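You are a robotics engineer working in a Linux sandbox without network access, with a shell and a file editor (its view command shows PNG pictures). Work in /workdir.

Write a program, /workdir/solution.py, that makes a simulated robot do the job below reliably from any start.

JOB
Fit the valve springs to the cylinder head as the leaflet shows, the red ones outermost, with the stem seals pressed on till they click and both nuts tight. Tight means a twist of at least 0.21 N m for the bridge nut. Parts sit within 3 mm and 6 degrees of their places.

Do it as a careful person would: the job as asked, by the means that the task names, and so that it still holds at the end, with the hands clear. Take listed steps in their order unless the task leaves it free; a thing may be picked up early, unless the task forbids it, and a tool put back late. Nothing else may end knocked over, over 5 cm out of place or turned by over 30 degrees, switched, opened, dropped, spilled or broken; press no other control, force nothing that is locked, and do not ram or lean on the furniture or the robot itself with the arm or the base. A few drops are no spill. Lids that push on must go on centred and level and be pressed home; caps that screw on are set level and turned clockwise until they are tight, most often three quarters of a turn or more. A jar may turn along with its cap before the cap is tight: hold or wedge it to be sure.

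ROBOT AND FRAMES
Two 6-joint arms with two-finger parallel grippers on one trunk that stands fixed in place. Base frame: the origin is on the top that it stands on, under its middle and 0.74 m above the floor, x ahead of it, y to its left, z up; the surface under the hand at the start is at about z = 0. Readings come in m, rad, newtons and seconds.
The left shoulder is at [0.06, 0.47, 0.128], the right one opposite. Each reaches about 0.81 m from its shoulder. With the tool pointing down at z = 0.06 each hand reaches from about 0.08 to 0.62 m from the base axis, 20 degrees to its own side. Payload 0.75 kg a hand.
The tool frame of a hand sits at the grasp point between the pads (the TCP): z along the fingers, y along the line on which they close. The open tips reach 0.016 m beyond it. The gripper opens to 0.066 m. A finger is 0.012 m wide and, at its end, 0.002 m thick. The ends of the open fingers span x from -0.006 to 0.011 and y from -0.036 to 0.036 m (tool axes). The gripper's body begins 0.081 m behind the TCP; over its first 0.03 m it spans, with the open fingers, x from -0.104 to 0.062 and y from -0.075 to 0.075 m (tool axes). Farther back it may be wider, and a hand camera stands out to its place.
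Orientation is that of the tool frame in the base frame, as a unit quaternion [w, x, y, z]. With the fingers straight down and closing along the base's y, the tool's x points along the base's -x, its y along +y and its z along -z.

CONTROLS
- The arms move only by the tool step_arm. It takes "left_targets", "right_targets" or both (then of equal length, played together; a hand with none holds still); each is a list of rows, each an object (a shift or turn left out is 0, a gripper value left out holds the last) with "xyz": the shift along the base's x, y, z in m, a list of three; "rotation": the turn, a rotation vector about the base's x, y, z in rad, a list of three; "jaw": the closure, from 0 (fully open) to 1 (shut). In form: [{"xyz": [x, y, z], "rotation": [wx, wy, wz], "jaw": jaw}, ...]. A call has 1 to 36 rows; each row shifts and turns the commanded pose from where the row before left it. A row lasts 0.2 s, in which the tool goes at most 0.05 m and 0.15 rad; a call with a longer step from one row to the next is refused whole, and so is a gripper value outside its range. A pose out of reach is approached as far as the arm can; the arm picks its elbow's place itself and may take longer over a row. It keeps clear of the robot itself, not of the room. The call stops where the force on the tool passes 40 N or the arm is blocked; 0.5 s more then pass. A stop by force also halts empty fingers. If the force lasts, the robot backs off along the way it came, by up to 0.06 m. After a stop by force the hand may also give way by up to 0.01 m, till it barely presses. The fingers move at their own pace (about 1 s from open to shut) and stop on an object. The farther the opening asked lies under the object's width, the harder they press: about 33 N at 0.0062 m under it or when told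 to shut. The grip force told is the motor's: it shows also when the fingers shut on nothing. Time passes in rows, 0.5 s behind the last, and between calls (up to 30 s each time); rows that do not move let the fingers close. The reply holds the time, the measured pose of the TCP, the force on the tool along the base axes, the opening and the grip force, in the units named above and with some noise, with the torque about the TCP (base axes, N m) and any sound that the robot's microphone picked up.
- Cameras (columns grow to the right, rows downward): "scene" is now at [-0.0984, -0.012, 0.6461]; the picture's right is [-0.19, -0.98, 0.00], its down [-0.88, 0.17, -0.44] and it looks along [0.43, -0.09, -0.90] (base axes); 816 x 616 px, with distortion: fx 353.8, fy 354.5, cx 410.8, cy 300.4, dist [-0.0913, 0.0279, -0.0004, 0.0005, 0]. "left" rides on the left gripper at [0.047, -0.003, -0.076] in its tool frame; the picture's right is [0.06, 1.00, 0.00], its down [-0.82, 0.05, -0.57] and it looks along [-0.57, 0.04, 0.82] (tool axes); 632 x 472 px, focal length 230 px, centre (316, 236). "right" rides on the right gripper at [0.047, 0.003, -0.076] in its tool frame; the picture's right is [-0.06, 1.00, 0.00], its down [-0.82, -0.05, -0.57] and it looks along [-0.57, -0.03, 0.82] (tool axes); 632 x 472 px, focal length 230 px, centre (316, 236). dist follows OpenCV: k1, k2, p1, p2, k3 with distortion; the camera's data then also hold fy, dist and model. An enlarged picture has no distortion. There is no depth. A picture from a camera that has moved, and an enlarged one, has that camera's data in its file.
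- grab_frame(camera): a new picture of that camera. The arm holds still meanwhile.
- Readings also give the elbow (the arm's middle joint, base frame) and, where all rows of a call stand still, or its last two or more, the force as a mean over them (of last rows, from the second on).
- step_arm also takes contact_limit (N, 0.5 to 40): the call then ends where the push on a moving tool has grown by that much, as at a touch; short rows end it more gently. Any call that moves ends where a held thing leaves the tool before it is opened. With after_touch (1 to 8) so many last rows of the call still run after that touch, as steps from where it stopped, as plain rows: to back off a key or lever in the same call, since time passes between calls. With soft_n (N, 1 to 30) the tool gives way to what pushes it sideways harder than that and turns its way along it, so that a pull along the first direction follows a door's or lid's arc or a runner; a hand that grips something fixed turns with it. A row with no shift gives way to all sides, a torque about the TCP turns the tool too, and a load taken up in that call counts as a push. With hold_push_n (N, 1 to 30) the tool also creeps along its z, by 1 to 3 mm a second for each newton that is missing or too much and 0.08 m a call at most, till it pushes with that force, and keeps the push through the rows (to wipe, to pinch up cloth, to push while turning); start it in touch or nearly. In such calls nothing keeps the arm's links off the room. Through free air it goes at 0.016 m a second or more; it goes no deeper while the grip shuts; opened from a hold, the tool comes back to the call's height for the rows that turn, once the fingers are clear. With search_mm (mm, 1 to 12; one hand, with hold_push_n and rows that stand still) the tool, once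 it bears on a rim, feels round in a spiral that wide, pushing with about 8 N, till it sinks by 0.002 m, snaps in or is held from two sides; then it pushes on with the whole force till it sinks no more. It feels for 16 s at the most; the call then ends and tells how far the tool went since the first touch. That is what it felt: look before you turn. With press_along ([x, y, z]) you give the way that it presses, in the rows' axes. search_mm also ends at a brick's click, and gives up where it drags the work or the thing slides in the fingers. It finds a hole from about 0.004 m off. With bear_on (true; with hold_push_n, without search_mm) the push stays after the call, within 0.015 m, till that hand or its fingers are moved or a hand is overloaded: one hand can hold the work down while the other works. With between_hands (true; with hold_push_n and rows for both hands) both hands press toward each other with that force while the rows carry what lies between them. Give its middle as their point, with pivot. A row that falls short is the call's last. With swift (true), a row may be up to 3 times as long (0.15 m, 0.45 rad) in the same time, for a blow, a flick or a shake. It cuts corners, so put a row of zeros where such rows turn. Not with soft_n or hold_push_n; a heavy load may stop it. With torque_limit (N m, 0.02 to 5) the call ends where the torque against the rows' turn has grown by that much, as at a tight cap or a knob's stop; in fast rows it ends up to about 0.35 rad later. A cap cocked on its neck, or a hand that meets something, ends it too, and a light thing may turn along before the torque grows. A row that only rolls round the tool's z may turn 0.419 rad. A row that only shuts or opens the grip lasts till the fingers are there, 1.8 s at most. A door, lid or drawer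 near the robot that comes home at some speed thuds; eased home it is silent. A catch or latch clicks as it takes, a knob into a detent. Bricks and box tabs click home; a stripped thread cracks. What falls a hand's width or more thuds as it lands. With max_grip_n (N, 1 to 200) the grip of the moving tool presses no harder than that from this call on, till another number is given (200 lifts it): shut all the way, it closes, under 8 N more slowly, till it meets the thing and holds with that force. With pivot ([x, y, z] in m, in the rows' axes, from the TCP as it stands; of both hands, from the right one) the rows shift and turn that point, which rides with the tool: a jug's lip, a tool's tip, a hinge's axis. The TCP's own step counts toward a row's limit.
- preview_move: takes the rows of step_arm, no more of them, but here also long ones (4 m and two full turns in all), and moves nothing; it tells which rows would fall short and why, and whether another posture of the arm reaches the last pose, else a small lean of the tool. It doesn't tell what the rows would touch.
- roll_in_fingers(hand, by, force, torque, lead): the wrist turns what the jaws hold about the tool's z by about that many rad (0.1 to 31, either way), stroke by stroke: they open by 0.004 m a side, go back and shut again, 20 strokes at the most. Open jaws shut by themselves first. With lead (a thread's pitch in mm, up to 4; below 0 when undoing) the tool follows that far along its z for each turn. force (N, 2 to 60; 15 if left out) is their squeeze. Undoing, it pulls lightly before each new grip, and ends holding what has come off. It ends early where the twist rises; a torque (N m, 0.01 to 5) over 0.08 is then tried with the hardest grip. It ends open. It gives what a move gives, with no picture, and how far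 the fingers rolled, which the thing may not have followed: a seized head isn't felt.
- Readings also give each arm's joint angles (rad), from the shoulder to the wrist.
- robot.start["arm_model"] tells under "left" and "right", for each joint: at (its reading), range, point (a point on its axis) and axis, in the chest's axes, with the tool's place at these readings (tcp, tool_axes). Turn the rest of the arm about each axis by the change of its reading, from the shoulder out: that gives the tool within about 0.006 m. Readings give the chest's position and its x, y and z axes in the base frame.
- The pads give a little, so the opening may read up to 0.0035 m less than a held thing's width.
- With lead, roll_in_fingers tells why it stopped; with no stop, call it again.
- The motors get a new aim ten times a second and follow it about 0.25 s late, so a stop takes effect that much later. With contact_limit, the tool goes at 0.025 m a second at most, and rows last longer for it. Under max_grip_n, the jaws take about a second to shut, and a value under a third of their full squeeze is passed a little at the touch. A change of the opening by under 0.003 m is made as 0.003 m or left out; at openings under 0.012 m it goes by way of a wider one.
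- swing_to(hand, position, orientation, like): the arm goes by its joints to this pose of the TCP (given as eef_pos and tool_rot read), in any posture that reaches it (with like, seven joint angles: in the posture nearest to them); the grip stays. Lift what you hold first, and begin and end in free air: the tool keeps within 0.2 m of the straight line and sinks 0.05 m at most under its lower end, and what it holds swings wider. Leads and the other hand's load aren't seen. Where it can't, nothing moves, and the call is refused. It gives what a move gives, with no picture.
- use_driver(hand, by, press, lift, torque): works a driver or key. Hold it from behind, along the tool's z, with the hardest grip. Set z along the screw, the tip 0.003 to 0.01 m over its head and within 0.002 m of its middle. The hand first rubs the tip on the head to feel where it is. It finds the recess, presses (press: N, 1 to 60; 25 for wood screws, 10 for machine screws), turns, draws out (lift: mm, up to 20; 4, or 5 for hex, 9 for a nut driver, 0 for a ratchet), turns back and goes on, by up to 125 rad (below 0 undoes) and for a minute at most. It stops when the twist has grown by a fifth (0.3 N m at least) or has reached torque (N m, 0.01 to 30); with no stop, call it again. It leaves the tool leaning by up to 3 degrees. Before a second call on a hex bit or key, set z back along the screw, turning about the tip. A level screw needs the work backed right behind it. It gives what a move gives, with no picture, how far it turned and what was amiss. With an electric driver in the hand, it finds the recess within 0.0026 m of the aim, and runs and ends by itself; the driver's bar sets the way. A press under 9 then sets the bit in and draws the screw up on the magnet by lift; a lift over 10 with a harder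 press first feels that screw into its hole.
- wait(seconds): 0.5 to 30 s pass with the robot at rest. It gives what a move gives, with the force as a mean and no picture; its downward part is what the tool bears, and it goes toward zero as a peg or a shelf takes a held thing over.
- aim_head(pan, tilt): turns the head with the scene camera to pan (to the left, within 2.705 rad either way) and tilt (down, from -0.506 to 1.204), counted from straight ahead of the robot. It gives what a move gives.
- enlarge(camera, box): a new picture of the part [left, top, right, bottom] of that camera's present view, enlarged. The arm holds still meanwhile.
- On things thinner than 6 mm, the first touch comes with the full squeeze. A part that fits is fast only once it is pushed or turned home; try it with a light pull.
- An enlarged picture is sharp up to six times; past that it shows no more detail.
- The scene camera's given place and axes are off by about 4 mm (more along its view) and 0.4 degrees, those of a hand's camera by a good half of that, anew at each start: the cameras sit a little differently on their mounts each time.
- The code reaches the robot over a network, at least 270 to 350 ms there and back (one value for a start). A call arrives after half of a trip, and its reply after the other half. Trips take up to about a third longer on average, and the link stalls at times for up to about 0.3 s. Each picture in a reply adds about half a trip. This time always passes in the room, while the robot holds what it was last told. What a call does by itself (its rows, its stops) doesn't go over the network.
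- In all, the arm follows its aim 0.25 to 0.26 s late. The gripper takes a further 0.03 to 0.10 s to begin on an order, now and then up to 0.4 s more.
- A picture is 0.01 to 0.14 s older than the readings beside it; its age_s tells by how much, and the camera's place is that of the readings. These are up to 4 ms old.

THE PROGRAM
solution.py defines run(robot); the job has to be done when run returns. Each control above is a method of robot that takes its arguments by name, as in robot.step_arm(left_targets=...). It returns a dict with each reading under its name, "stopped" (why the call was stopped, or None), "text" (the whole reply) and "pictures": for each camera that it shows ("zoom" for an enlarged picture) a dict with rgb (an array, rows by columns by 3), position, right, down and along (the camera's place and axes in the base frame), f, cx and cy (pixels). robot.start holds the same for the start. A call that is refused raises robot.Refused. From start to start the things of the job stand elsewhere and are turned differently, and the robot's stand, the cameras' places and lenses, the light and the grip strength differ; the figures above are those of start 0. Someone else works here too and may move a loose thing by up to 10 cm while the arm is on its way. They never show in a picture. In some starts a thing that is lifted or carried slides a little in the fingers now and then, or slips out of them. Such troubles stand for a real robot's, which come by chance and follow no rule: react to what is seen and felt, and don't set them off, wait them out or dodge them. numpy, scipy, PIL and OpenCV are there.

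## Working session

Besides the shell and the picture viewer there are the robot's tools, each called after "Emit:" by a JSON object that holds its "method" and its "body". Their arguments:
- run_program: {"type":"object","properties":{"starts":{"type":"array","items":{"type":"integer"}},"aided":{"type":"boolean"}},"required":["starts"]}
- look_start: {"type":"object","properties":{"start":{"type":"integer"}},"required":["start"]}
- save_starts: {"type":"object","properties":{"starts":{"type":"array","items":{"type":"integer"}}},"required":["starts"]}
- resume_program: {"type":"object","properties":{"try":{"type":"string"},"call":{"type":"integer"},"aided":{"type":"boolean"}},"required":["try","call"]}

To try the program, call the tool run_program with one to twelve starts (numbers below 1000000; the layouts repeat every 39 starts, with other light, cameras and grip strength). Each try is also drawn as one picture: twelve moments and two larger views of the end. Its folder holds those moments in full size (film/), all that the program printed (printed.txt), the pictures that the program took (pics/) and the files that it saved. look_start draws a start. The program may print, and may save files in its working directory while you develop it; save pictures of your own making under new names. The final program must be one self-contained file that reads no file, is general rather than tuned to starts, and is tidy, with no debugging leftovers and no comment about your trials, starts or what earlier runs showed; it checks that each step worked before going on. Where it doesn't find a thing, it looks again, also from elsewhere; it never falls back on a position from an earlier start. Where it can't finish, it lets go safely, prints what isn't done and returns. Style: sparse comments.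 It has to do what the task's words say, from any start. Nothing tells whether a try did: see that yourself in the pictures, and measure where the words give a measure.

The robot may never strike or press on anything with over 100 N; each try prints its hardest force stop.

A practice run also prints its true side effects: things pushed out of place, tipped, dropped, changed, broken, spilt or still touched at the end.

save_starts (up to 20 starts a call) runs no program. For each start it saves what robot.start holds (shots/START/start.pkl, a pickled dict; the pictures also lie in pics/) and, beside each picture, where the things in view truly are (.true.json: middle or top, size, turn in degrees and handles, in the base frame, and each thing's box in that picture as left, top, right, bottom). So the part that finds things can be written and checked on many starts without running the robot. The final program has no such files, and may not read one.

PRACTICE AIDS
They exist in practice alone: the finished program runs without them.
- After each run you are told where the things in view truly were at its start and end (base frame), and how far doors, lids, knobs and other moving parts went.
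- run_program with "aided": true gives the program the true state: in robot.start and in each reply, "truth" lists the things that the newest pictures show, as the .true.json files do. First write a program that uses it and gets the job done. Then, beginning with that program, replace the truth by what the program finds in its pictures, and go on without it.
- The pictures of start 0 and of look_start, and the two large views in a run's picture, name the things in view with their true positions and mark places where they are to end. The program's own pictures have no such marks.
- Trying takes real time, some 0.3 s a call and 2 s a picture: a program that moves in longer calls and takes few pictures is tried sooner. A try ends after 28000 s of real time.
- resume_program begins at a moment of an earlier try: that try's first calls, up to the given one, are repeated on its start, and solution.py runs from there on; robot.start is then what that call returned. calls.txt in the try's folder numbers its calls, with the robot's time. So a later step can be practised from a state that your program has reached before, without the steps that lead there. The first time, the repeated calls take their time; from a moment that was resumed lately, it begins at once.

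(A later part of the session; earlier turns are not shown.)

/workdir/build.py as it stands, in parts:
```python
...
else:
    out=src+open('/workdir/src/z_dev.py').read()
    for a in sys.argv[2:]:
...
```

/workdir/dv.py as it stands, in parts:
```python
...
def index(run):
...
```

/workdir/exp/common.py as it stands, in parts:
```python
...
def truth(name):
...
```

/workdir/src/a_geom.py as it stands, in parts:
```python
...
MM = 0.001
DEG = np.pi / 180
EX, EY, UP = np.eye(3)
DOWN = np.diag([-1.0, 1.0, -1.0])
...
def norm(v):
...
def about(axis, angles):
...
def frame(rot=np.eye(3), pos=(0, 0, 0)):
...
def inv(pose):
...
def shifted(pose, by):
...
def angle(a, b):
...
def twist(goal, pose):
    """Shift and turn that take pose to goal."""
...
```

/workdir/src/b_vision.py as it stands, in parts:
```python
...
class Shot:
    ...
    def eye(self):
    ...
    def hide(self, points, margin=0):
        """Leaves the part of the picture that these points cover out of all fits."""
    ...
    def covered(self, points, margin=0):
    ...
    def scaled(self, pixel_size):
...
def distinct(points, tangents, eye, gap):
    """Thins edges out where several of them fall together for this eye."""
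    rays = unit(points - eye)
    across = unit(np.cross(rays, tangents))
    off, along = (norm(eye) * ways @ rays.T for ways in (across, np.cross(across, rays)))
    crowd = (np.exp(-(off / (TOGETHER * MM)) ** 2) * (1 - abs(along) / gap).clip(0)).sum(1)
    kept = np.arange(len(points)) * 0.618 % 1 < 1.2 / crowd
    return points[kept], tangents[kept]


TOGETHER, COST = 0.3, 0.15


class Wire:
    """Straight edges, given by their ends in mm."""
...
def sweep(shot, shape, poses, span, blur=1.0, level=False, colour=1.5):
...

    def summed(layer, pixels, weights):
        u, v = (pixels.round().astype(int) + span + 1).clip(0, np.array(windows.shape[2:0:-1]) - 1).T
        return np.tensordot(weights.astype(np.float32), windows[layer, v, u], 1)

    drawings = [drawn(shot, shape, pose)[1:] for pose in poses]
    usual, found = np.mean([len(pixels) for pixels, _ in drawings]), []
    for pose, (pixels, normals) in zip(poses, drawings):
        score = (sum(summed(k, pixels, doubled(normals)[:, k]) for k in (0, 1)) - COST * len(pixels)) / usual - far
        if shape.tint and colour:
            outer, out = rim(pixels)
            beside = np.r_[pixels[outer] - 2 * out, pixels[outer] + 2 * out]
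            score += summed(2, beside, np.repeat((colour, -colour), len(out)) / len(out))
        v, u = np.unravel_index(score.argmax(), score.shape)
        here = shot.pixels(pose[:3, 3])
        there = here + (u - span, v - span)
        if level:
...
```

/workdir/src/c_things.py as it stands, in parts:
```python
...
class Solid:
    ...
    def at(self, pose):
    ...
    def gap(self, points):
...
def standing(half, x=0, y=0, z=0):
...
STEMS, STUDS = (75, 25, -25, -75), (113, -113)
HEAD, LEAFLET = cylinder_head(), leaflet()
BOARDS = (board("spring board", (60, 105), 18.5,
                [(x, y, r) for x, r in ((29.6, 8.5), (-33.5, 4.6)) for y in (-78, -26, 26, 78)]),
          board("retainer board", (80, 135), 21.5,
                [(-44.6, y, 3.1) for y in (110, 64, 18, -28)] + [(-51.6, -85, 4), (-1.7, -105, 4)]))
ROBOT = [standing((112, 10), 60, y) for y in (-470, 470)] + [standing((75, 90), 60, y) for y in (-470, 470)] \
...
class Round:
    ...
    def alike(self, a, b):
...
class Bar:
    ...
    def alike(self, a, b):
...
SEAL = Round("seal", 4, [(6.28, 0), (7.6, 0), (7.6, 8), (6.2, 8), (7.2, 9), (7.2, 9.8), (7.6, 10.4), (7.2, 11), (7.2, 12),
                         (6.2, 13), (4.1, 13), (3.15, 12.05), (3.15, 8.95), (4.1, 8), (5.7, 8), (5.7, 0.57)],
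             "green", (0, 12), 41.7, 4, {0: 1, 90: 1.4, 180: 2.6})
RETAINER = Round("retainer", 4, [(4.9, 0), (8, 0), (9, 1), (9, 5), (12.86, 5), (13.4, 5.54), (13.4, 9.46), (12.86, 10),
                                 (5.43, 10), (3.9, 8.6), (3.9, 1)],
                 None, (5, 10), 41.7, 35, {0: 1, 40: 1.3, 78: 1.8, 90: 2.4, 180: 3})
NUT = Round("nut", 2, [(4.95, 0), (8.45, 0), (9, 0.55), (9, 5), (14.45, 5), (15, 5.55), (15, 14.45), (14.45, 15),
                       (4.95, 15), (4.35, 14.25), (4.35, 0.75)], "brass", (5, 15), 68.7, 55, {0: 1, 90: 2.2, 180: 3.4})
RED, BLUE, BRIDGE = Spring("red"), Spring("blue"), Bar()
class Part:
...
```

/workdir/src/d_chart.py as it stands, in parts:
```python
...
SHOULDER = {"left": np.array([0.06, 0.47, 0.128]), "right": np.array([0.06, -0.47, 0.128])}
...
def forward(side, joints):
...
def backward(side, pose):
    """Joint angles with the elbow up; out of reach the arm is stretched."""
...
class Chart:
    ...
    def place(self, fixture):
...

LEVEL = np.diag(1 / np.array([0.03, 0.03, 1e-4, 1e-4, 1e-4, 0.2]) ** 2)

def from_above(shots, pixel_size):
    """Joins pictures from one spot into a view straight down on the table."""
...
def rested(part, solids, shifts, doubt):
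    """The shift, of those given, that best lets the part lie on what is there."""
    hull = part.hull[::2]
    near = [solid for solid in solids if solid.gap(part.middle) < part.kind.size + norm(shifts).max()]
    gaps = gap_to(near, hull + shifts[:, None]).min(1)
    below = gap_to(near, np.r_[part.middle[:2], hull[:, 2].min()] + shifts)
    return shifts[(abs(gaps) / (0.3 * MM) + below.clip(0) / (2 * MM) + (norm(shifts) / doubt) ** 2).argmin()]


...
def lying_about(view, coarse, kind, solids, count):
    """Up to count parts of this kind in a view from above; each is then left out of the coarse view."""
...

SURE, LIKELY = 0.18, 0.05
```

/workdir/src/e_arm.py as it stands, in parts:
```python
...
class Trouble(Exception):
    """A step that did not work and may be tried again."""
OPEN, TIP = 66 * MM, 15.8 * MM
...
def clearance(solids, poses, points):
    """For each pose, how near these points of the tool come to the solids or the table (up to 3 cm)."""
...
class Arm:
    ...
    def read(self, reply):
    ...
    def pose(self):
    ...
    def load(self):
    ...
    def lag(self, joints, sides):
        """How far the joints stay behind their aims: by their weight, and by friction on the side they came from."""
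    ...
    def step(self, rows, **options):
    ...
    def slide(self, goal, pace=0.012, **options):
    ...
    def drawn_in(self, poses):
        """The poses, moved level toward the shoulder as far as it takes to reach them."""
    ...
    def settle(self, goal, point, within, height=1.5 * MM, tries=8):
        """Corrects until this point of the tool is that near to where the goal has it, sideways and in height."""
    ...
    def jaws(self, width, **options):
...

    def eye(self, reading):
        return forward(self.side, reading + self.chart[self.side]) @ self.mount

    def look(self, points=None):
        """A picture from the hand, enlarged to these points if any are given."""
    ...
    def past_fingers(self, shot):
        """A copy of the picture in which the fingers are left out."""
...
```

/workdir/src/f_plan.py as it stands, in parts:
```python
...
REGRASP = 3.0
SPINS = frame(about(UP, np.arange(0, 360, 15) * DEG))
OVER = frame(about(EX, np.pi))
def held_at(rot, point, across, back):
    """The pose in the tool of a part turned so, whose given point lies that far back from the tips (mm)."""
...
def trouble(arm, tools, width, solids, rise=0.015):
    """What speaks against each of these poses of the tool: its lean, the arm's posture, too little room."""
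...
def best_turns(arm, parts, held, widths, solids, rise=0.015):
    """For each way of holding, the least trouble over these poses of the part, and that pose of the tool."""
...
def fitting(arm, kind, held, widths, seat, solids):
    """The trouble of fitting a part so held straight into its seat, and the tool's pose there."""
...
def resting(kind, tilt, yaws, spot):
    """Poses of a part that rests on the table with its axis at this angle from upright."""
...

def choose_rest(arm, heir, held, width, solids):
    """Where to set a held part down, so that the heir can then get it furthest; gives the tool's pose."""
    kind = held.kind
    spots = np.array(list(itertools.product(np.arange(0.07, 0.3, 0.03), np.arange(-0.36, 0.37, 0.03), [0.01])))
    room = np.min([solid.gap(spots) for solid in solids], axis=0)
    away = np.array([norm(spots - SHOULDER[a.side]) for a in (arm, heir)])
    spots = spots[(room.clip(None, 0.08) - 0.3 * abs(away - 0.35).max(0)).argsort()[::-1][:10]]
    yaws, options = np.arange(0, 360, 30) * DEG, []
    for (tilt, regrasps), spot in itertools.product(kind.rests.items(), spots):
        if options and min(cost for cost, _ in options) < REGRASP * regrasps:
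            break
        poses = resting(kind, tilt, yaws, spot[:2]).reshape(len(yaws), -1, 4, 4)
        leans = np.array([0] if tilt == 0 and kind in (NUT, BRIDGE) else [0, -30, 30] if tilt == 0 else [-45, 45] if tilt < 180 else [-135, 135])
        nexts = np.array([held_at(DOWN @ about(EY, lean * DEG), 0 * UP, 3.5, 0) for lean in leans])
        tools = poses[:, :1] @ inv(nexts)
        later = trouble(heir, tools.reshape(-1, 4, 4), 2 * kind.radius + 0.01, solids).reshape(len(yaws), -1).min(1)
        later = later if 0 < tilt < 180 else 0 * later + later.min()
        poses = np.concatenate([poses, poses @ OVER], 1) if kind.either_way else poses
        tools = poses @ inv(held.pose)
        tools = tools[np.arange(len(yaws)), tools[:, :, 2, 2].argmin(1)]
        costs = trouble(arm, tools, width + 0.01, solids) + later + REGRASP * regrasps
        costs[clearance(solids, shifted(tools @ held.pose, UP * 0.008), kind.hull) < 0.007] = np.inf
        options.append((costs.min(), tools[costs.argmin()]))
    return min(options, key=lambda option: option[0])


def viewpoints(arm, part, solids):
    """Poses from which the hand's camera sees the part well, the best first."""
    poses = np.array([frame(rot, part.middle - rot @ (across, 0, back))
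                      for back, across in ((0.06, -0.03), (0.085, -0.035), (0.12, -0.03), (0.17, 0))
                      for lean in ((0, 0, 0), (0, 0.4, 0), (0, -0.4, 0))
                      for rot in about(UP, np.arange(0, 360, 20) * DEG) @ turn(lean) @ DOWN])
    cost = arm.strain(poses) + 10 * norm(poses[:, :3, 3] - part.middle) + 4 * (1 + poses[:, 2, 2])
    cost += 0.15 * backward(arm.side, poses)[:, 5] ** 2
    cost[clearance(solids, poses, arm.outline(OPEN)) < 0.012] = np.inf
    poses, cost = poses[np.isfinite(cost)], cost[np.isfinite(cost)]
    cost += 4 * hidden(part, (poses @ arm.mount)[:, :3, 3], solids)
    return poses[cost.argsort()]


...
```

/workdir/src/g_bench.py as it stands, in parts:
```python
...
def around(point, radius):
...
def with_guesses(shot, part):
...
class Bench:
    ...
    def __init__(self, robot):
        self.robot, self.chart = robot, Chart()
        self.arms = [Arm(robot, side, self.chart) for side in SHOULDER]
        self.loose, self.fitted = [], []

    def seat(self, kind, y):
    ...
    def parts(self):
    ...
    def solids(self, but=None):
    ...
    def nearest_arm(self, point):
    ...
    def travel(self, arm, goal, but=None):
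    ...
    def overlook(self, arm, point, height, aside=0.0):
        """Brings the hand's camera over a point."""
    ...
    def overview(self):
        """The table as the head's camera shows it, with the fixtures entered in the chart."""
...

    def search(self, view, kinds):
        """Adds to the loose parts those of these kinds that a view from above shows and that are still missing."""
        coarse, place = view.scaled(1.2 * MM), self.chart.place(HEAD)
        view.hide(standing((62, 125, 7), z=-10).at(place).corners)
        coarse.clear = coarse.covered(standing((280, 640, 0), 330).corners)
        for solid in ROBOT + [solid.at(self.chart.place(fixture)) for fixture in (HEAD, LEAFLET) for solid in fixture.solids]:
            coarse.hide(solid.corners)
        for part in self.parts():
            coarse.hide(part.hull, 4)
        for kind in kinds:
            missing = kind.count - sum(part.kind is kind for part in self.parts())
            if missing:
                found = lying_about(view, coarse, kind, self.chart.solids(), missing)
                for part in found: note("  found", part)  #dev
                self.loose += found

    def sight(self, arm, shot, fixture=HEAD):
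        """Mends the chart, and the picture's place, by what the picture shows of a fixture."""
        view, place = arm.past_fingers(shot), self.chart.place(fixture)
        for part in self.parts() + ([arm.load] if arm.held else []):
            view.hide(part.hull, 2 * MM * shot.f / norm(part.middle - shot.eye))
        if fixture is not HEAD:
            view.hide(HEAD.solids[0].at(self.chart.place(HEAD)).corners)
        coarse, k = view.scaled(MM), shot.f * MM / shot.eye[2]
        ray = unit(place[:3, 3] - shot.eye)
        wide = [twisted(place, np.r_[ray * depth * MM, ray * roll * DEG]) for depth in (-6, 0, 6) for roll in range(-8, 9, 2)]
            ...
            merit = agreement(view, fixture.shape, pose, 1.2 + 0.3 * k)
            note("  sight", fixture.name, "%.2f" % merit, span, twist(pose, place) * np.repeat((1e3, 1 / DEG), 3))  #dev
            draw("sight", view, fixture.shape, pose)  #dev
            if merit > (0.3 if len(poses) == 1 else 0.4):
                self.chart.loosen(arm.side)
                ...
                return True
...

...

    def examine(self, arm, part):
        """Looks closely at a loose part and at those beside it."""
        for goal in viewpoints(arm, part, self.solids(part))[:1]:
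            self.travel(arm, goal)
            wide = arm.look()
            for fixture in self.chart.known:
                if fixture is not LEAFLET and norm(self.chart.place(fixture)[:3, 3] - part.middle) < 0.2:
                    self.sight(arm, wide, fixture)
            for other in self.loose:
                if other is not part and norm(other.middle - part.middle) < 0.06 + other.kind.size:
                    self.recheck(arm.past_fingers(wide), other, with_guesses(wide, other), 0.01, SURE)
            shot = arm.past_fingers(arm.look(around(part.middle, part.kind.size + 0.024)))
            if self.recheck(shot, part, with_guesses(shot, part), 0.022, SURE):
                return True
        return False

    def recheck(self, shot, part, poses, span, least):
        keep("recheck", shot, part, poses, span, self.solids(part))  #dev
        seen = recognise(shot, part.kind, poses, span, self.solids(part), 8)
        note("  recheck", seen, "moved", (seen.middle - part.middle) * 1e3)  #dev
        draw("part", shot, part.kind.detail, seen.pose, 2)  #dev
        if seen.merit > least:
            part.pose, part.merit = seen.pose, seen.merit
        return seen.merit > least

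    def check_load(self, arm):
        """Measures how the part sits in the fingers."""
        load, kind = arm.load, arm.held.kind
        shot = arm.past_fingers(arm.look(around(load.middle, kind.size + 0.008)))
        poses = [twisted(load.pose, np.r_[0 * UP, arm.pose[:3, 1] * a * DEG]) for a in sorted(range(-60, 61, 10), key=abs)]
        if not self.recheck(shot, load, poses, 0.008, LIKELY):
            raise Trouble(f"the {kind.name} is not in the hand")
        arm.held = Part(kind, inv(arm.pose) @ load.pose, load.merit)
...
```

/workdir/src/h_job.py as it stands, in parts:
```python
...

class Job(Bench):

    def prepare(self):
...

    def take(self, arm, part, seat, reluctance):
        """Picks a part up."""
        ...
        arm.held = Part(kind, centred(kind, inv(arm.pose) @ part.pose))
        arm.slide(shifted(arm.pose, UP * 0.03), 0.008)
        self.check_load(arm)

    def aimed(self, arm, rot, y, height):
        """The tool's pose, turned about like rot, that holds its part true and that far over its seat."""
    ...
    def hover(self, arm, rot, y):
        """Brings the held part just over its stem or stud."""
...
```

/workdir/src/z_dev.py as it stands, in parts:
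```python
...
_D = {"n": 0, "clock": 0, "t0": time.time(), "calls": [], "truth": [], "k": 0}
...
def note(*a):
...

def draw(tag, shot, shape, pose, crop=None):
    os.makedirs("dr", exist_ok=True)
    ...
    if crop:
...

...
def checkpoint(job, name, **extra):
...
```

View /workdir/tmp/m.png

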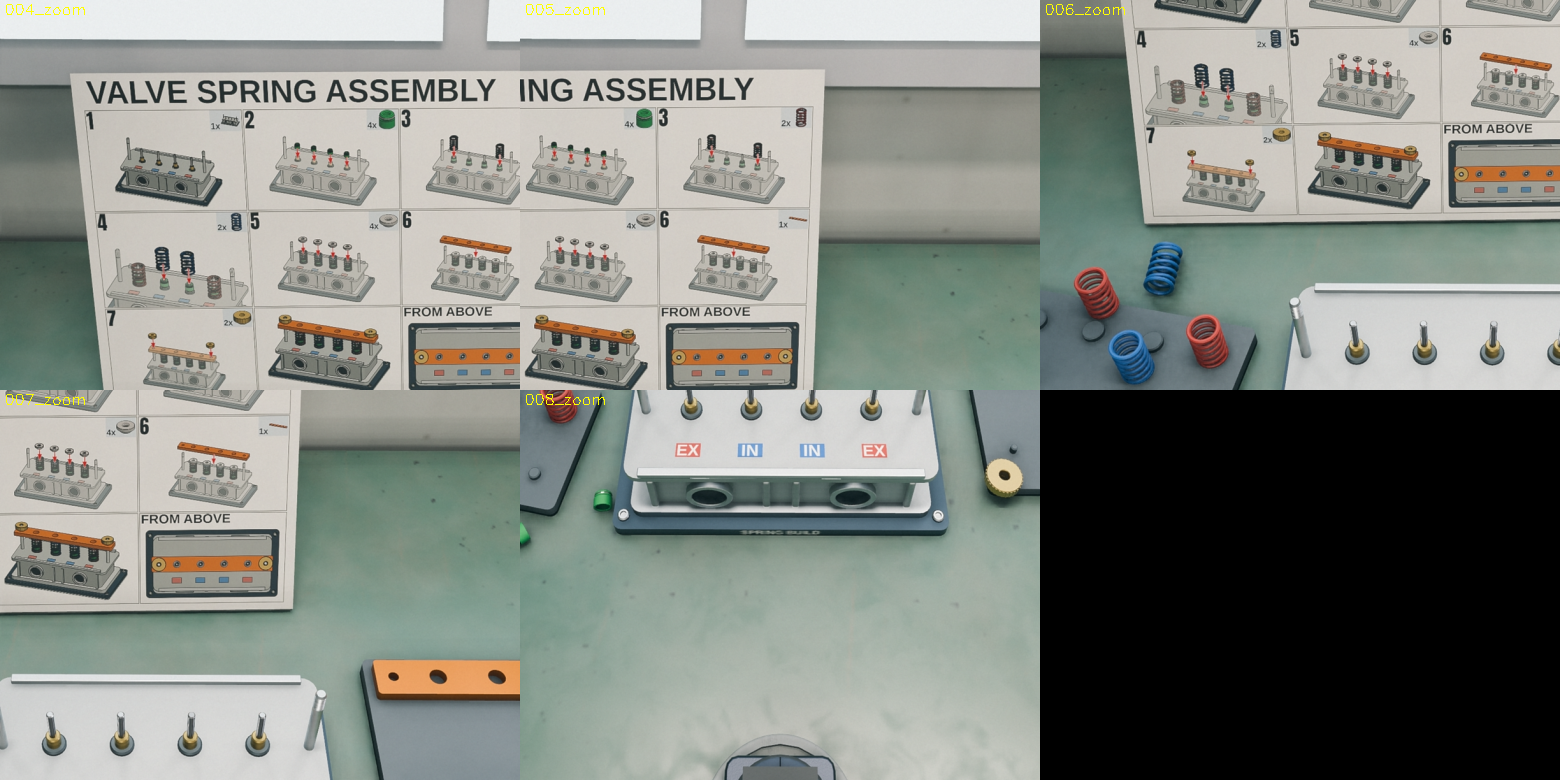

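```bash
cd /workdir && mkdir -p old/c2 && cp src/*.py old/c2/ && ./py - <<'EOF'
import re
def sub(f,a,b,n=1):
    s=open(f).read(); assert s.count(a)>=1,(f,a); open(f,'w').write(s.replace(a,b) if n==0 else s.replace(a,b,n))
sub('src/b_vision.py','TOGETHER, COST = 0.3, 0.15\n\n\n','')
sub('src/b_vision.py','(TOGETHER * MM)','(0.3 * MM)')
sub('src/b_vision.py','COST * len(pixels)','0.15 * len(pixels)')
sub('src/c_things.py','"green", (0, 12), 41.7, 4,','"green", (0, 12), 41.7, 6,')
sub('src/d_chart.py','\n\nSURE, LIKELY = 0.18, 0.05\n','')
sub('src/d_chart.py','LEVEL = np.diag(','SURE, LIKELY = 0.18, 0.05\nLEVEL = np.diag(')
sub('src/e_arm.py','''    def eye(self, reading):
        return forward(self.side, reading + self.chart[self.side]) @ self.mount

''','''    def push(self, force, seconds):
        """Presses straight down; gives what was heard."""
        reply = self.step([{}] * round(seconds * 5), hold_push_n=float(force), press_along=[0, 0, -1])
        self.aim = self.joints + self.lag(self.joints, self.sides(-UP))
        return reply.get("heard") or ""

    def sides(self, way):
        """The way each joint turns when the tool goes this way."""
        return ((backward(self.side, shifted(self.pose, way * 0.005)) - backward(self.side, self.pose)) / 0.0015).clip(-1, 1)

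    def rise(self, height, pace=0.012):
        goal = self.drawn_in(shifted(self.pose, UP * height))
        self.slide(goal, pace)
        if goal[2, 3] - self.pose[2, 3] > height / 3:
            self.slide(goal, pace)

''')
s=open('src/f_plan.py').read()
a=s.index('def choose_rest'); b=s.index('def viewpoints')
s=s[:a]+'''def choose_rest(arm, heir, solids):
    """Where to set the held part down, so that the heir can then get it furthest; gives the tool's pose."""
    held, kind = arm.held, arm.held.kind
    spots = np.array(list(itertools.product(np.arange(0.07, 0.4, 0.02), np.arange(-0.4, 0.41, 0.02), [0.01])))
    room = np.min([solid.gap(spots) for solid in solids], axis=0) - kind.size
    away = np.array([norm((spots - SHOULDER[a.side])[:, :2]) for a in (arm, heir)])
    spots = spots[(room.clip(None, 0.07) - 0.3 * abs(away - 0.35).max(0)).argsort()[::-1][:24:2]]
    yaws, options = np.arange(0, 360, 30) * DEG, [(np.inf, None)]
    for (tilt, regrasps), spot in itertools.product(kind.rests.items(), spots):
        if min(cost for cost, _ in options) < REGRASP * regrasps:
            break
        poses = resting(kind, tilt, yaws, spot[:2]).reshape(len(yaws), -1, 4, 4)
        leans = [0] if tilt < 90 else [-45, 45] if tilt == 90 else [-135, 135]
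        tools = poses[:, ::12, None] @ inv(np.array([held_at(DOWN @ about(EY, lean * DEG), 0 * UP, 3.5, 0) for lean in leans]))
        tools = tools if tilt >= 90 else resting(kind, 0, yaws, spot[:2]) @ frame(DOWN, UP * TIP)
        later = trouble(heir, tools.reshape(-1, 4, 4), 2 * kind.radius + 0.01, solids).reshape(len(yaws), -1).min(1)
        later = later if tilt == 90 or kind is BRIDGE else later.min()
        tools = (np.concatenate([poses, poses @ OVER], 1) if kind.either_way else poses) @ inv(held.pose)
        tools = tools[np.arange(len(yaws)), tools[:, :, 2, 2].argmin(1)]
        costs = trouble(arm, tools, arm.width + 0.01, solids) + later + REGRASP * regrasps
        costs += 0.08 * backward(arm.side, tools)[:, 5] ** 2
        costs[clearance(solids, shifted(tools @ held.pose, UP * 0.008), kind.hull) < 0.007] = np.inf
        options.append((costs.min(), tools[costs.argmin()]))
    cost, tool = min(options, key=lambda option: option[0])
    note("  rest cost %.1f" % cost, tool is not None and (Part(kind, tool @ held.pose), "lean %.0f" % (angle(tool[:3, 2], -UP) / DEG)))  #dev
    return tool


'''+s[b:]
open('src/f_plan.py','w').write(s)

s=open('src/g_bench.py').read()
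a=s.index('    def search('); b=s.index('    def sight(')
s=s[:a]+'''    def search(self, view, kinds, spare=0):
        """Adds to the loose parts those of these kinds that a view from above shows and that are still missing."""
        coarse = view.scaled(1.2 * MM)
        coarse.clear = coarse.covered(standing((300, 680, 0), 330).corners)
        for solid in ROBOT + [solid.at(self.chart.place(LEAFLET)) for solid in LEAFLET.solids]:
            coarse.hide(solid.corners)
        for solid in HEAD.solids[2 * (spare > 0):]:
            coarse.hide(solid.at(self.chart.place(HEAD)).corners)
        for part in self.parts():
            coarse.hide(part.hull, 4)
        for kind in kinds:
            if kind is RETAINER:
                for peg in BOARDS[0].solids[1:]:
                    coarse.hide(peg.at(self.chart.place(BOARDS[0])).corners)
            missing = kind.count - sum(part.kind is kind for part in self.parts())
            found = lying_about(view, coarse, kind, self.solids(), max(missing, 0) + spare)
            for part in found: note("  found", part)  #dev
            self.loose = found + self.loose

    def views(self, near):
        """Views from above: the head's camera's first, then the hands', beginning near a point."""
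        yield self.overview()
        spots = np.array(list(itertools.product((0.13, 0.29, 0.45), np.arange(-0.5, 0.51, 1 / 6), [0])))
        for spot in spots[norm(spots - near).argsort()]:
            arm = self.nearest_arm(spot)
            if 0.2 < norm(spot - SHOULDER[arm.side]) < 0.65:
                arm.jaws(OPEN)
                self.overlook(arm, spot, 0.13 + 0.04 * (abs(spot[1]) < 0.2))
                yield from_above([arm.past_fingers(arm.look())], 0.6 * MM)

    def arm_for(self, part, seat):
        """Of the arms that reach the part, the one nearest to its seat."""
        arm = self.nearest_arm(seat[:3, 3])
        return arm if norm((part.middle - SHOULDER[arm.side])[:2]) < 0.54 else self.nearest_arm(part.middle)

    def find(self, kind, seat):
        """A loose part of this kind that was seen from close by, and the arm to take it with."""
        views = None
        while True:
            for part in [part for part in self.loose if part.kind is kind]:
                arm = self.arm_for(part, seat)
                if part in self.loose and self.examine(arm, part):
                    return arm, part
                self.forget(part)
                if views is None:
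                    break
            views = views or self.views(self.lost)
            view = next(views, None)
            if view is None:
                raise Trouble(f"no {kind.name} is to be found")
            self.search(view, [kind], spare=1)

    def forget(self, part):
        self.loose = [other for other in self.loose if other is not part]
        self.lost = part.middle

'''+s[b:]
s=s.replace('''        self.loose, self.fitted = [], []
''','''        self.loose, self.fitted, self.lost = [], [], 0.3 * EX
''')
s=s.replace('if merit > (0.3 if len(poses) == 1 else 0.4):','if merit > (0.3 if trusted else 0.42):')
s=s.replace('''            note("  sight", fixture''','''            trusted = len(poses) == 1 and norm(twist(pose, place)[:3]) < 0.006
            note("  sight", fixture''')
a=s.index('    def examine('); b=s.index('    def recheck(')
s=s[:a]+'''    def examine(self, arm, part):
        """Looks closely at a loose part and at those beside it, from elsewhere too if in doubt."""
        eyes, seen = [], []
        for _ in range(3):
            goal = next((goal for goal in viewpoints(arm, part, self.solids(part))
                         if all(norm((goal @ arm.mount)[:3, 3] - eye) > 0.06 for eye in eyes)), None)
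            if goal is None:
                break
            arm.jaws(0.05)
            self.travel(arm, goal)
            wide = arm.look()
            for fixture in self.chart.known:
                if fixture is not LEAFLET and norm(self.chart.place(fixture)[:3, 3] - part.middle) < 0.2:
                    self.sight(arm, wide, fixture)
            for other in self.loose:
                if other is not part and norm(other.middle - part.middle) < 0.06 + other.kind.size and not eyes:
                    self.recheck(arm.past_fingers(wide), other, [other.pose], 0.01, SURE)
            shot = arm.past_fingers(arm.look(around(part.middle, part.kind.size + 0.024)))
            eyes.append(shot.eye)
            if not self.recheck(shot, part, with_guesses(shot, part), 0.022, 1.5 * LIKELY):
                if not seen:
                    break
            elif part.merit > SURE or any(part.kind.alike(part.pose, pose) and norm(pose[:3, 3] - part.middle) < 4 * MM for pose in seen):
                self.loose = [other for other in self.loose if other is part or norm(other.middle - part.middle) > 0.006]
                return True
            else:
                seen.append(part.pose)
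        return False

'''+s[b:]
s=s.replace('''            raise Trouble(f"the {kind.name} is not in the hand")''','''            arm.held, self.lost = None, load.middle
            raise Trouble(f"the {kind.name} is not in the hand")''')
open('src/g_bench.py','w').write(s)

s=open('src/h_job.py').read()
s=s.replace('''class Job(Bench):
''','''STEPS = [(SEAL, STEMS[::-1]), (RED, STEMS[::-3]), (BLUE, STEMS[2:0:-1]), (RETAINER, STEMS), (BRIDGE, (0,)), (NUT, STUDS)]


class Job(Bench):
''')
s=s.replace('''        arm.slide(shifted(arm.pose, UP * 0.03), 0.008)
''','''        arm.rise(0.03, 0.008)
''')
s+='''
    def let_go(self, arm):
        part = arm.load
        arm.jaws(arm.width + 0.012)
        arm.held = None
        arm.rise(0.035, 0.008)
        return part

    def put_down(self, arm, heir):
        """Sets the held part on the table, for another grip."""
        tool = choose_rest(arm, heir, self.solids())
        if tool is None:
            raise Trouble(f"there is no place to put the {arm.held.kind.name} down")
        self.travel(arm, shifted(tool, UP * 0.022))
        self.check_load(arm)
        arm.slide(shifted(tool, UP * (0.005 - (tool @ arm.held.pose @ np.c_[arm.held.kind.hull, np.ones(len(arm.held.kind.hull))].T)[2].min())), 0.005)
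        arm.push(1.5, 1.6)
        self.loose.insert(0, self.let_go(arm))

    def over_seat(self, part, y):
        """How far a part is from its seat: sideways, in height and in its tilt."""
        seat = self.seat(part.kind, y)
        axis = part.pose[:3, 2] * (np.sign(part.pose[2, 2]) if part.kind.either_way else 1)
        off = part.middle - seat[:3, 3]
        note("  over seat", off * 1e3, "tilt %.1f" % (angle(axis, UP) / DEG))  #dev
        return norm(off[:2]), off[2], angle(axis, UP)

    def lower(self, arm, rot, y, height):
        """Lets the held part down its stem or stud."""
        for _ in range(2):
            arm.slide(self.aimed(arm, rot, y, height), 0.003)
            if self.over_seat(arm.load, y)[1] < height + 3 * MM:
                return
        raise Trouble(f"the {arm.held.kind.name} is caught on its way down")

    def insert(self, arm, rot, y):
        """Sets the held part in its place; a seal is pressed on."""
        kind = arm.held.kind
        self.hover(arm, rot, y)
        checkpoint(self, "hover_%s%d" % (kind.name[:3], y), rot=rot, y=y)  #dev
        for height in {SEAL: (19, 6), RETAINER: (1,), BRIDGE: (15, 1), NUT: (13,)}.get(kind, (11, 1)):
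            self.lower(arm, rot, y, height * MM)
        self.sight(arm, arm.look())
        self.check_load(arm)
        aside, height, _ = self.over_seat(arm.load, y)
        if aside > 3.5 * MM or (height > kind.entry - kind.seat - 1.5 * MM and kind is not NUT):
            raise Trouble(f"the {kind.name} has not gone on")
        if kind is SEAL:
            self.clicked = "snap" in arm.push(26, 2.4)
            self.clicked |= "snap" in arm.push(1, 2.4)
        else:
            arm.push(2, 1)
        if kind is NUT:
            checkpoint(self, "nut%d" % y, rot=rot, y=y)  #dev
            raise SystemError
        self.let_go(arm)

    def inspect(self, arm, kind, y):
        """The part that is on this stem or stud, if one is."""
        self.sight(arm, arm.look())
        part = Part(kind, self.seat(kind, y))
        shot = arm.past_fingers(arm.look(around(part.middle, kind.size + 0.012)))
        return part if self.recheck(shot, part, [part.pose], 0.01, LIKELY) else None

    def press_on(self, y):
        """Presses a seal that sits on its guide home with the fingertips, either side of the stem."""
        arm = self.nearest_arm(self.seat(SEAL, y)[:3, 3])
        held = held_at(DOWN, UP * SEAL.top, 3.5, 0)
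        costs, tools = best_turns(arm, self.seat(SEAL, y) @ SPINS, held[None], np.array([0.004]), self.solids())
        arm.jaws(0.02)
        self.travel(arm, shifted(tools[0], UP * 0.04))
        for force in (26, 30):
            self.sight(arm, arm.look())
            goal = frame(tools[0, :3, :3], self.seat(SEAL, y)[:3, 3] - tools[0, :3, :3] @ held[:3, 3])
            arm.slide(shifted(goal, UP * 0.014), 0.005)
            arm.jaws(0.0085)
            arm.settle(shifted(goal, UP * 0.012), UP * TIP, 0.7 * MM, 2 * MM)
            heard = arm.push(force, 3) + arm.push(1, 2.4)
            arm.rise(0.04)
            arm.jaws(0.02)
            if "snap" in heard:
                return True
        return False

    def confirm(self, arm, kind, y):
        """Makes sure that the part is home."""
        part = self.inspect(arm, kind, y)
        truth(kind.name, self.seat(kind, y)[:3, 3])  #dev
        if part is None:
            self.lost = self.seat(kind, y)[:3, 3]
            raise Trouble(f"the {kind.name} is not in its place")
        aside, height, tilt = self.over_seat(part, y)
        if kind is SEAL and aside < 3 * MM and height < 0.012:
            if not self.clicked and not self.press_on(y):
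                raise Trouble("the seal has not clicked")
        elif aside > 2 * MM or abs(height) > 2 * MM or tilt > 5 * DEG:
            self.loose.insert(0, part)
            raise Trouble(f"the {kind.name} is not home")
        self.fitted.append((kind, y))

    def advance(self, kind, y, reluctance):
        """Gets a part of this kind into its place, or a grip nearer to that."""
        seat = self.seat(kind, y)
        arm = next((arm for arm in self.arms if arm.held), None)
        if arm is None:
            arm, part = self.find(kind, seat)
            self.take(arm, part, seat, reluctance)
        costs, tools = fitting(arm, kind, arm.held.pose[None], np.array([arm.width]), seat, self.solids())
        note("  fitting cost %.1f" % costs[0], "lean %.0f" % (angle(tools[0, :3, 2], -UP) / DEG))  #dev
        if costs[0] < REGRASP + reluctance:
            self.insert(arm, tools[0, :3, :3], y)
            self.confirm(arm, kind, y)
        else:
            self.put_down(arm, self.nearest_arm(seat[:3, 3]))

    def work(self):
        for kind, places in STEPS:
            for y in places:
                for attempt in itertools.count():
                    if (kind, y) in self.fitted:
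                        break
                    if attempt == 8:
                        raise Trouble(f"a {kind.name} could not be fitted")
                    note("#####", kind.name, y, "attempt", attempt)  #dev
                    checkpoint(self, "%s%d_%d" % (kind.name[:3], y, attempt))  #dev
                    try:
                        self.advance(kind, y, 0.7 * attempt)
                    except Trouble as trouble:
                        note("TROUBLE", trouble)  #dev
                        for arm in self.arms:
                            if arm.pose[2, 3] < 0.2:
                                arm.rise(0.03)
            self.loose = [part for part in self.loose if part.kind is not kind]


def run(robot):
    job = Job(robot)
    job.prepare()
    job.work()
'''
open('src/h_job.py','w').write(s)
s=open('src/z_dev.py').read()
s=s.replace('def draw(tag','''def truth(name, near):
    c = [t for t in _D["truth"] if all(w in t["name"] for w in name.split()) and (name == "bridge") == (t["name"] == "spring bridge")]
    if c: t = min(c, key=lambda t: norm(t["centre"] - near)); note("  TRUTH", t["name"], t["centre"], "tilt", t["tilt"])


def draw(tag''')
open('src/z_dev.py','w').write(s)
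EOF
./py build.py dev
```

```text
1781 lines
```

Emit:
{"method": "run_program", "body": {"starts": [1,6,8,5], "aided": true}}

```text
start 1: the program ran to its end; ended at 1310 s after 781 calls; force stops 0; side effects: none; picture: runs/016_start1/film.png
truly, at the start (base frame, m): red valve spring middle [0.426, 0.19, 0.013], turned -90.0 degrees; spring retainer middle [0.478, -0.315, 0.005], turned 137.0 degrees; blue valve spring middle [0.356, 0.183, 0.034], turned -107.0 degrees; spring retainer middle [0.368, -0.219, 0.008], turned -65.0 degrees; blue valve spring middle [0.289, 0.195, 0.034], turned 177.0 degrees; spring retainer middle [0.29, -0.316, 0.019], turned 171.0 degrees; red valve spring middle [0.344, 0.134, 0.034], turned 1.0 degrees; spring retainer middle [0.302, -0.472, 0.019], turned -23.0 degrees; spring bridge middle [0.424, -0.335, 0.019], turned -90.0 degrees; stem seal middle [0.405, 0.145, 0.007], turned -50.0 degrees; stem seal middle [0.33, 0.268, 0.021], turned 100.0 degrees; stem seal middle [0.268, 0.311, 0.007], turned 12.0 degrees; stem seal middle [0.307, 0.101, 0.007], turned -104.0 degrees; bridge nut middle [0.253, -0.504, 0.008], turned -17.0 degrees; bridge nut middle [0.363, -0.441, 0.022], turned 130.0 degrees; twin head middle [0.325, -0.05, 0.071], turned -90.0 degrees
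truly, at the end (base frame, m): red valve spring middle [0.426, 0.19, 0.013], turned -90.0 degrees; spring retainer middle [0.478, -0.315, 0.005], turned 137.0 degrees; blue valve spring middle [0.356, 0.183, 0.034], turned -107.0 degrees; spring retainer middle [0.368, -0.219, 0.008], turned -65.0 degrees; blue valve spring middle [0.289, 0.195, 0.034], turned 177.0 degrees; spring retainer middle [0.29, -0.316, 0.019], turned 171.0 degrees; red valve spring middle [0.344, 0.134, 0.034], turned 1.0 degrees; spring retainer middle [0.302, -0.472, 0.019], turned -23.0 degrees; spring bridge middle [0.424, -0.335, 0.019], turned -90.0 degrees; stem seal middle [0.325, -0.025, 0.085], turned -92.0 degrees; stem seal middle [0.325, -0.075, 0.085], turned 80.0 degrees; stem seal middle [0.325, -0.125, 0.085], turned -58.0 degrees; stem seal middle [0.656, 0.424, 0.007], turned 167.0 degrees; bridge nut middle [0.253, -0.504, 0.008], turned -17.0 degrees; bridge nut middle [0.363, -0.441, 0.022], turned 130.0 degrees; retainer board middle [0.365, -0.365, 0.011], turned -90.0 degrees
Traceback (most recent call last):
  File "solution.py", line 1776, in run
    (globals().get("experiment") or _final_run)(_Robot(robot))
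    ~~~~~~~~~~~~~~~~~~~~~~~~~~~~~~~~~~~~~~~~~~~^^^^^^^^^^^^^^^
  File "solution.py", line 1684, in run
    job.work()
    ~~~~~~~~^^
  File "solution.py", line 1668, in work
    raise Trouble(f"a {kind.name} could not be fitted")
<run_path>.Trouble: a seal could not be fitted

start 6: the program ran to its end; ended at 204 s after 116 calls; force stops 8, the hardest at 58 N; side effects: none; picture: runs/016_start6/film.png
truly, at the start (base frame, m): red valve spring middle [0.346, 0.12, 0.02], turned 9.0 degrees; spring retainer middle [0.325, -0.34, 0.019], turned 176.0 degrees; blue valve spring middle [0.185, 0.142, 0.013], turned 104.0 degrees; spring retainer middle [0.278, -0.267, 0.019], turned 121.0 degrees; blue valve spring middle [0.313, 0.185, 0.034], turned -11.0 degrees; spring retainer middle [0.265, -0.508, 0.009], turned -134.0 degrees; red valve spring middle [0.191, 0.276, 0.013], turned 93.0 degrees; spring retainer middle [0.23, -0.362, 0.005], turned -47.0 degrees; spring bridge middle [0.415, -0.372, 0.017], turned 84.0 degrees; stem seal middle [0.354, 0.357, 0.007], turned 53.0 degrees; stem seal middle [0.257, 0.201, 0.021], turned 135.0 degrees; stem seal middle [0.359, 0.29, 0.007], turned 114.0 degrees; stem seal middle [0.34, 0.241, 0.021], turned 162.0 degrees; bridge nut middle [0.332, -0.288, 0.022], turned 153.0 degrees; bridge nut middle [0.203, -0.452, 0.008], turned -178.0 degrees; retainer board middle [0.326, -0.358, 0.011], turned -87.0 degrees
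truly, at the end (base frame, m): red valve spring middle [0.346, 0.116, 0.02], turned 9.0 degrees; spring retainer middle [0.325, -0.34, 0.019], turned 176.0 degrees; blue valve spring middle [0.185, 0.142, 0.013], turned 104.0 degrees; spring retainer middle [0.278, -0.267, 0.019], turned 121.0 degrees; blue valve spring middle [0.322, 0.182, 0.034], turned -17.0 degrees; spring retainer middle [0.265, -0.508, 0.009], turned -134.0 degrees; red valve spring middle [0.191, 0.276, 0.013], turned 93.0 degrees; spring retainer middle [0.23, -0.362, 0.005], turned -47.0 degrees; spring bridge middle [0.415, -0.372, 0.017], turned 84.0 degrees; stem seal middle [0.354, 0.357, 0.007], turned 53.0 degrees; stem seal middle [0.268, 0.204, 0.021], turned 129.0 degrees; stem seal middle [0.38, 0.287, 0.007], turned 122.0 degrees; stem seal middle [0.355, 0.235, 0.021], turned 156.0 degrees; bridge nut middle [0.332, -0.288, 0.022], turned 153.0 degrees; bridge nut middle [0.203, -0.452, 0.008], turned -178.0 degrees; spring board middle [0.305, 0.239, 0.01], turned -96.0 degrees
Traceback (most recent call last):
  File "solution.py", line 1776, in run
    (globals().get("experiment") or _final_run)(_Robot(robot))
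    ~~~~~~~~~~~~~~~~~~~~~~~~~~~~~~~~~~~~~~~~~~~^^^^^^^^^^^^^^^
  File "solution.py", line 1684, in run
    job.work()
    ~~~~~~~~^^
  File "solution.py", line 1668, in work
    raise Trouble(f"a {kind.name} could not be fitted")
<run_path>.Trouble: a seal could not be fitted

start 8: the program ran to its end; ended at 1589 s after 886 calls; force stops 0; side effects: none; picture: runs/016_start8/film.png
truly, at the start (base frame, m): red valve spring middle [0.314, 0.162, 0.02], turned 61.0 degrees; spring retainer middle [0.17, -0.308, 0.005], turned -173.0 degrees; blue valve spring middle [0.188, 0.301, 0.034], turned -127.0 degrees; spring retainer middle [0.17, -0.364, 0.005], turned -73.0 degrees; blue valve spring middle [0.178, 0.114, 0.013], turned -21.0 degrees; spring retainer middle [0.243, -0.4, 0.019], turned 17.0 degrees; red valve spring middle [0.27, 0.162, 0.034], turned -90.0 degrees; spring retainer middle [0.377, -0.295, 0.005], turned 174.0 degrees; spring bridge middle [0.32, -0.365, 0.019], turned -90.0 degrees; stem seal middle [0.253, 0.28, 0.021], turned -108.0 degrees; stem seal middle [0.309, 0.355, 0.007], turned -48.0 degrees; stem seal middle [0.228, 0.209, 0.021], turned 93.0 degrees; stem seal middle [0.166, 0.214, 0.007], turned 57.0 degrees; bridge nut middle [0.226, -0.485, 0.022], turned 154.0 degrees; bridge nut middle [0.369, -0.45, 0.008], turned -1.0 degrees; valve spring leaflet middle [0.523, -0.06, 0.133], turned -89.0 degrees
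truly, at the end (base frame, m): red valve spring middle [0.225, 0.024, 0.092], turned 22.0 degrees; spring retainer middle [0.17, -0.308, 0.005], turned -173.0 degrees; blue valve spring middle [-0.099, 0.331, 0.013], turned 174.0 degrees; spring retainer middle [0.17, -0.364, 0.005], turned -73.0 degrees; blue valve spring middle [0.224, -0.075, 0.092], turned 107.0 degrees; spring retainer middle [0.243, -0.4, 0.019], turned 17.0 degrees; red valve spring middle [0.225, -0.125, 0.092], turned -142.0 degrees; spring retainer middle [0.377, -0.295, 0.005], turned 174.0 degrees; spring bridge middle [0.32, -0.365, 0.019], turned -90.0 degrees; stem seal middle [0.225, -0.025, 0.085], turned 71.0 degrees; bridge nut middle [0.226, -0.485, 0.022], turned 154.0 degrees; bridge nut middle [0.369, -0.45, 0.008], turned -1.0 degrees; retainer board middle [0.265, -0.365, 0.011], turned -90.0 degrees; spring board middle [0.24, 0.241, 0.01], turned -90.0 degrees
Traceback (most recent call last):
  File "solution.py", line 1776, in run
    (globals().get("experiment") or _final_run)(_Robot(robot))
    ~~~~~~~~~~~~~~~~~~~~~~~~~~~~~~~~~~~~~~~~~~~^^^^^^^^^^^^^^^
  File "solution.py", line 1684, in run
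    job.work()
    ~~~~~~~~^^
  File "solution.py", line 1668, in work
    raise Trouble(f"a {kind.name} could not be fitted")
<run_path>.Trouble: a blue spring could not be fitted

start 5: the program ran to its end; ended at 2119 s after 1120 calls; force stops 2, the hardest at 43 N; side effects: vs nut1 is still touched; picture: runs/016_start5/film.png
truly, at the start (base frame, m): red valve spring middle [0.342, 0.273, 0.034], turned 158.0 degrees; spring retainer middle [0.431, -0.261, 0.005], turned 152.0 degrees; blue valve spring middle [0.3, 0.34, 0.034], turned -73.0 degrees; spring retainer middle [0.38, -0.263, 0.019], turned -51.0 degrees; blue valve spring middle [0.191, 0.253, 0.013], turned -83.0 degrees; spring retainer middle [0.22, -0.341, 0.005], turned -10.0 degrees; red valve spring middle [0.332, 0.137, 0.034], turned -47.0 degrees; spring retainer middle [0.428, -0.334, 0.005], turned -154.0 degrees; spring bridge middle [0.425, -0.453, 0.016], turned -172.0 degrees; stem seal middle [0.264, 0.238, 0.021], turned 178.0 degrees; stem seal middle [0.36, 0.189, 0.007], turned -158.0 degrees; stem seal middle [0.354, 0.359, 0.007], turned -156.0 degrees; stem seal middle [0.209, 0.334, 0.007], turned 165.0 degrees; bridge nut middle [0.331, -0.295, 0.022], turned -85.0 degrees; bridge nut middle [0.223, -0.402, 0.01], turned -108.0 degrees; twin head middle [0.275, -0.05, 0.071], turned -90.0 degrees
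truly, at the end (base frame, m): red valve spring middle [0.275, -0.125, 0.092], turned 95.0 degrees; spring retainer middle [0.276, -0.124, 0.112], turned -153.0 degrees; blue valve spring middle [0.275, -0.025, 0.092], turned -48.0 degrees; spring retainer middle [0.275, -0.075, 0.112], turned -24.0 degrees; blue valve spring middle [0.275, -0.075, 0.092], turned 90.0 degrees; spring retainer middle [0.275, 0.025, 0.112], turned 49.0 degrees; red valve spring middle [0.275, 0.025, 0.092], turned -76.0 degrees; spring bridge middle [0.275, -0.051, 0.122], turned -90.0 degrees; bridge nut middle [0.331, -0.295, 0.022], turned -85.0 degrees; bridge nut middle [0.275, 0.063, 0.143], turned 145.0 degrees; twin head middle [0.275, -0.05, 0.071], turned -90.0 degrees; spring board middle [0.293, 0.24, 0.01], turned -91.0 degrees; valve spring leaflet middle [0.559, -0.005, 0.133], turned -93.0 degrees; retainer board middle [0.315, -0.365, 0.011], turned -90.0 degrees
Traceback (most recent call last):
  File "solution.py", line 1776, in run
    (globals().get("experiment") or _final_run)(_Robot(robot))
    ~~~~~~~~~~~~~~~~~~~~~~~~~~~~~~~~~~~~~~~~~~~^^^^^^^^^^^^^^^
  File "solution.py", line 1684, in run
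    job.work()
    ~~~~~~~~^^
  File "solution.py", line 1672, in work
    self.advance(kind, y, 0.7 * attempt)
    ~~~~~~~~~~~~^^^^^^^^^^^^^^^^^^^^^^^^
  File "solution.py", line 1656, in advance
    self.insert(arm, tools[0, :3, :3], y)
    ~~~~~~~~~~~^^^^^^^^^^^^^^^^^^^^^^^^^^
  File "solution.py", line 1600, in insert
    raise SystemError
SystemError
```

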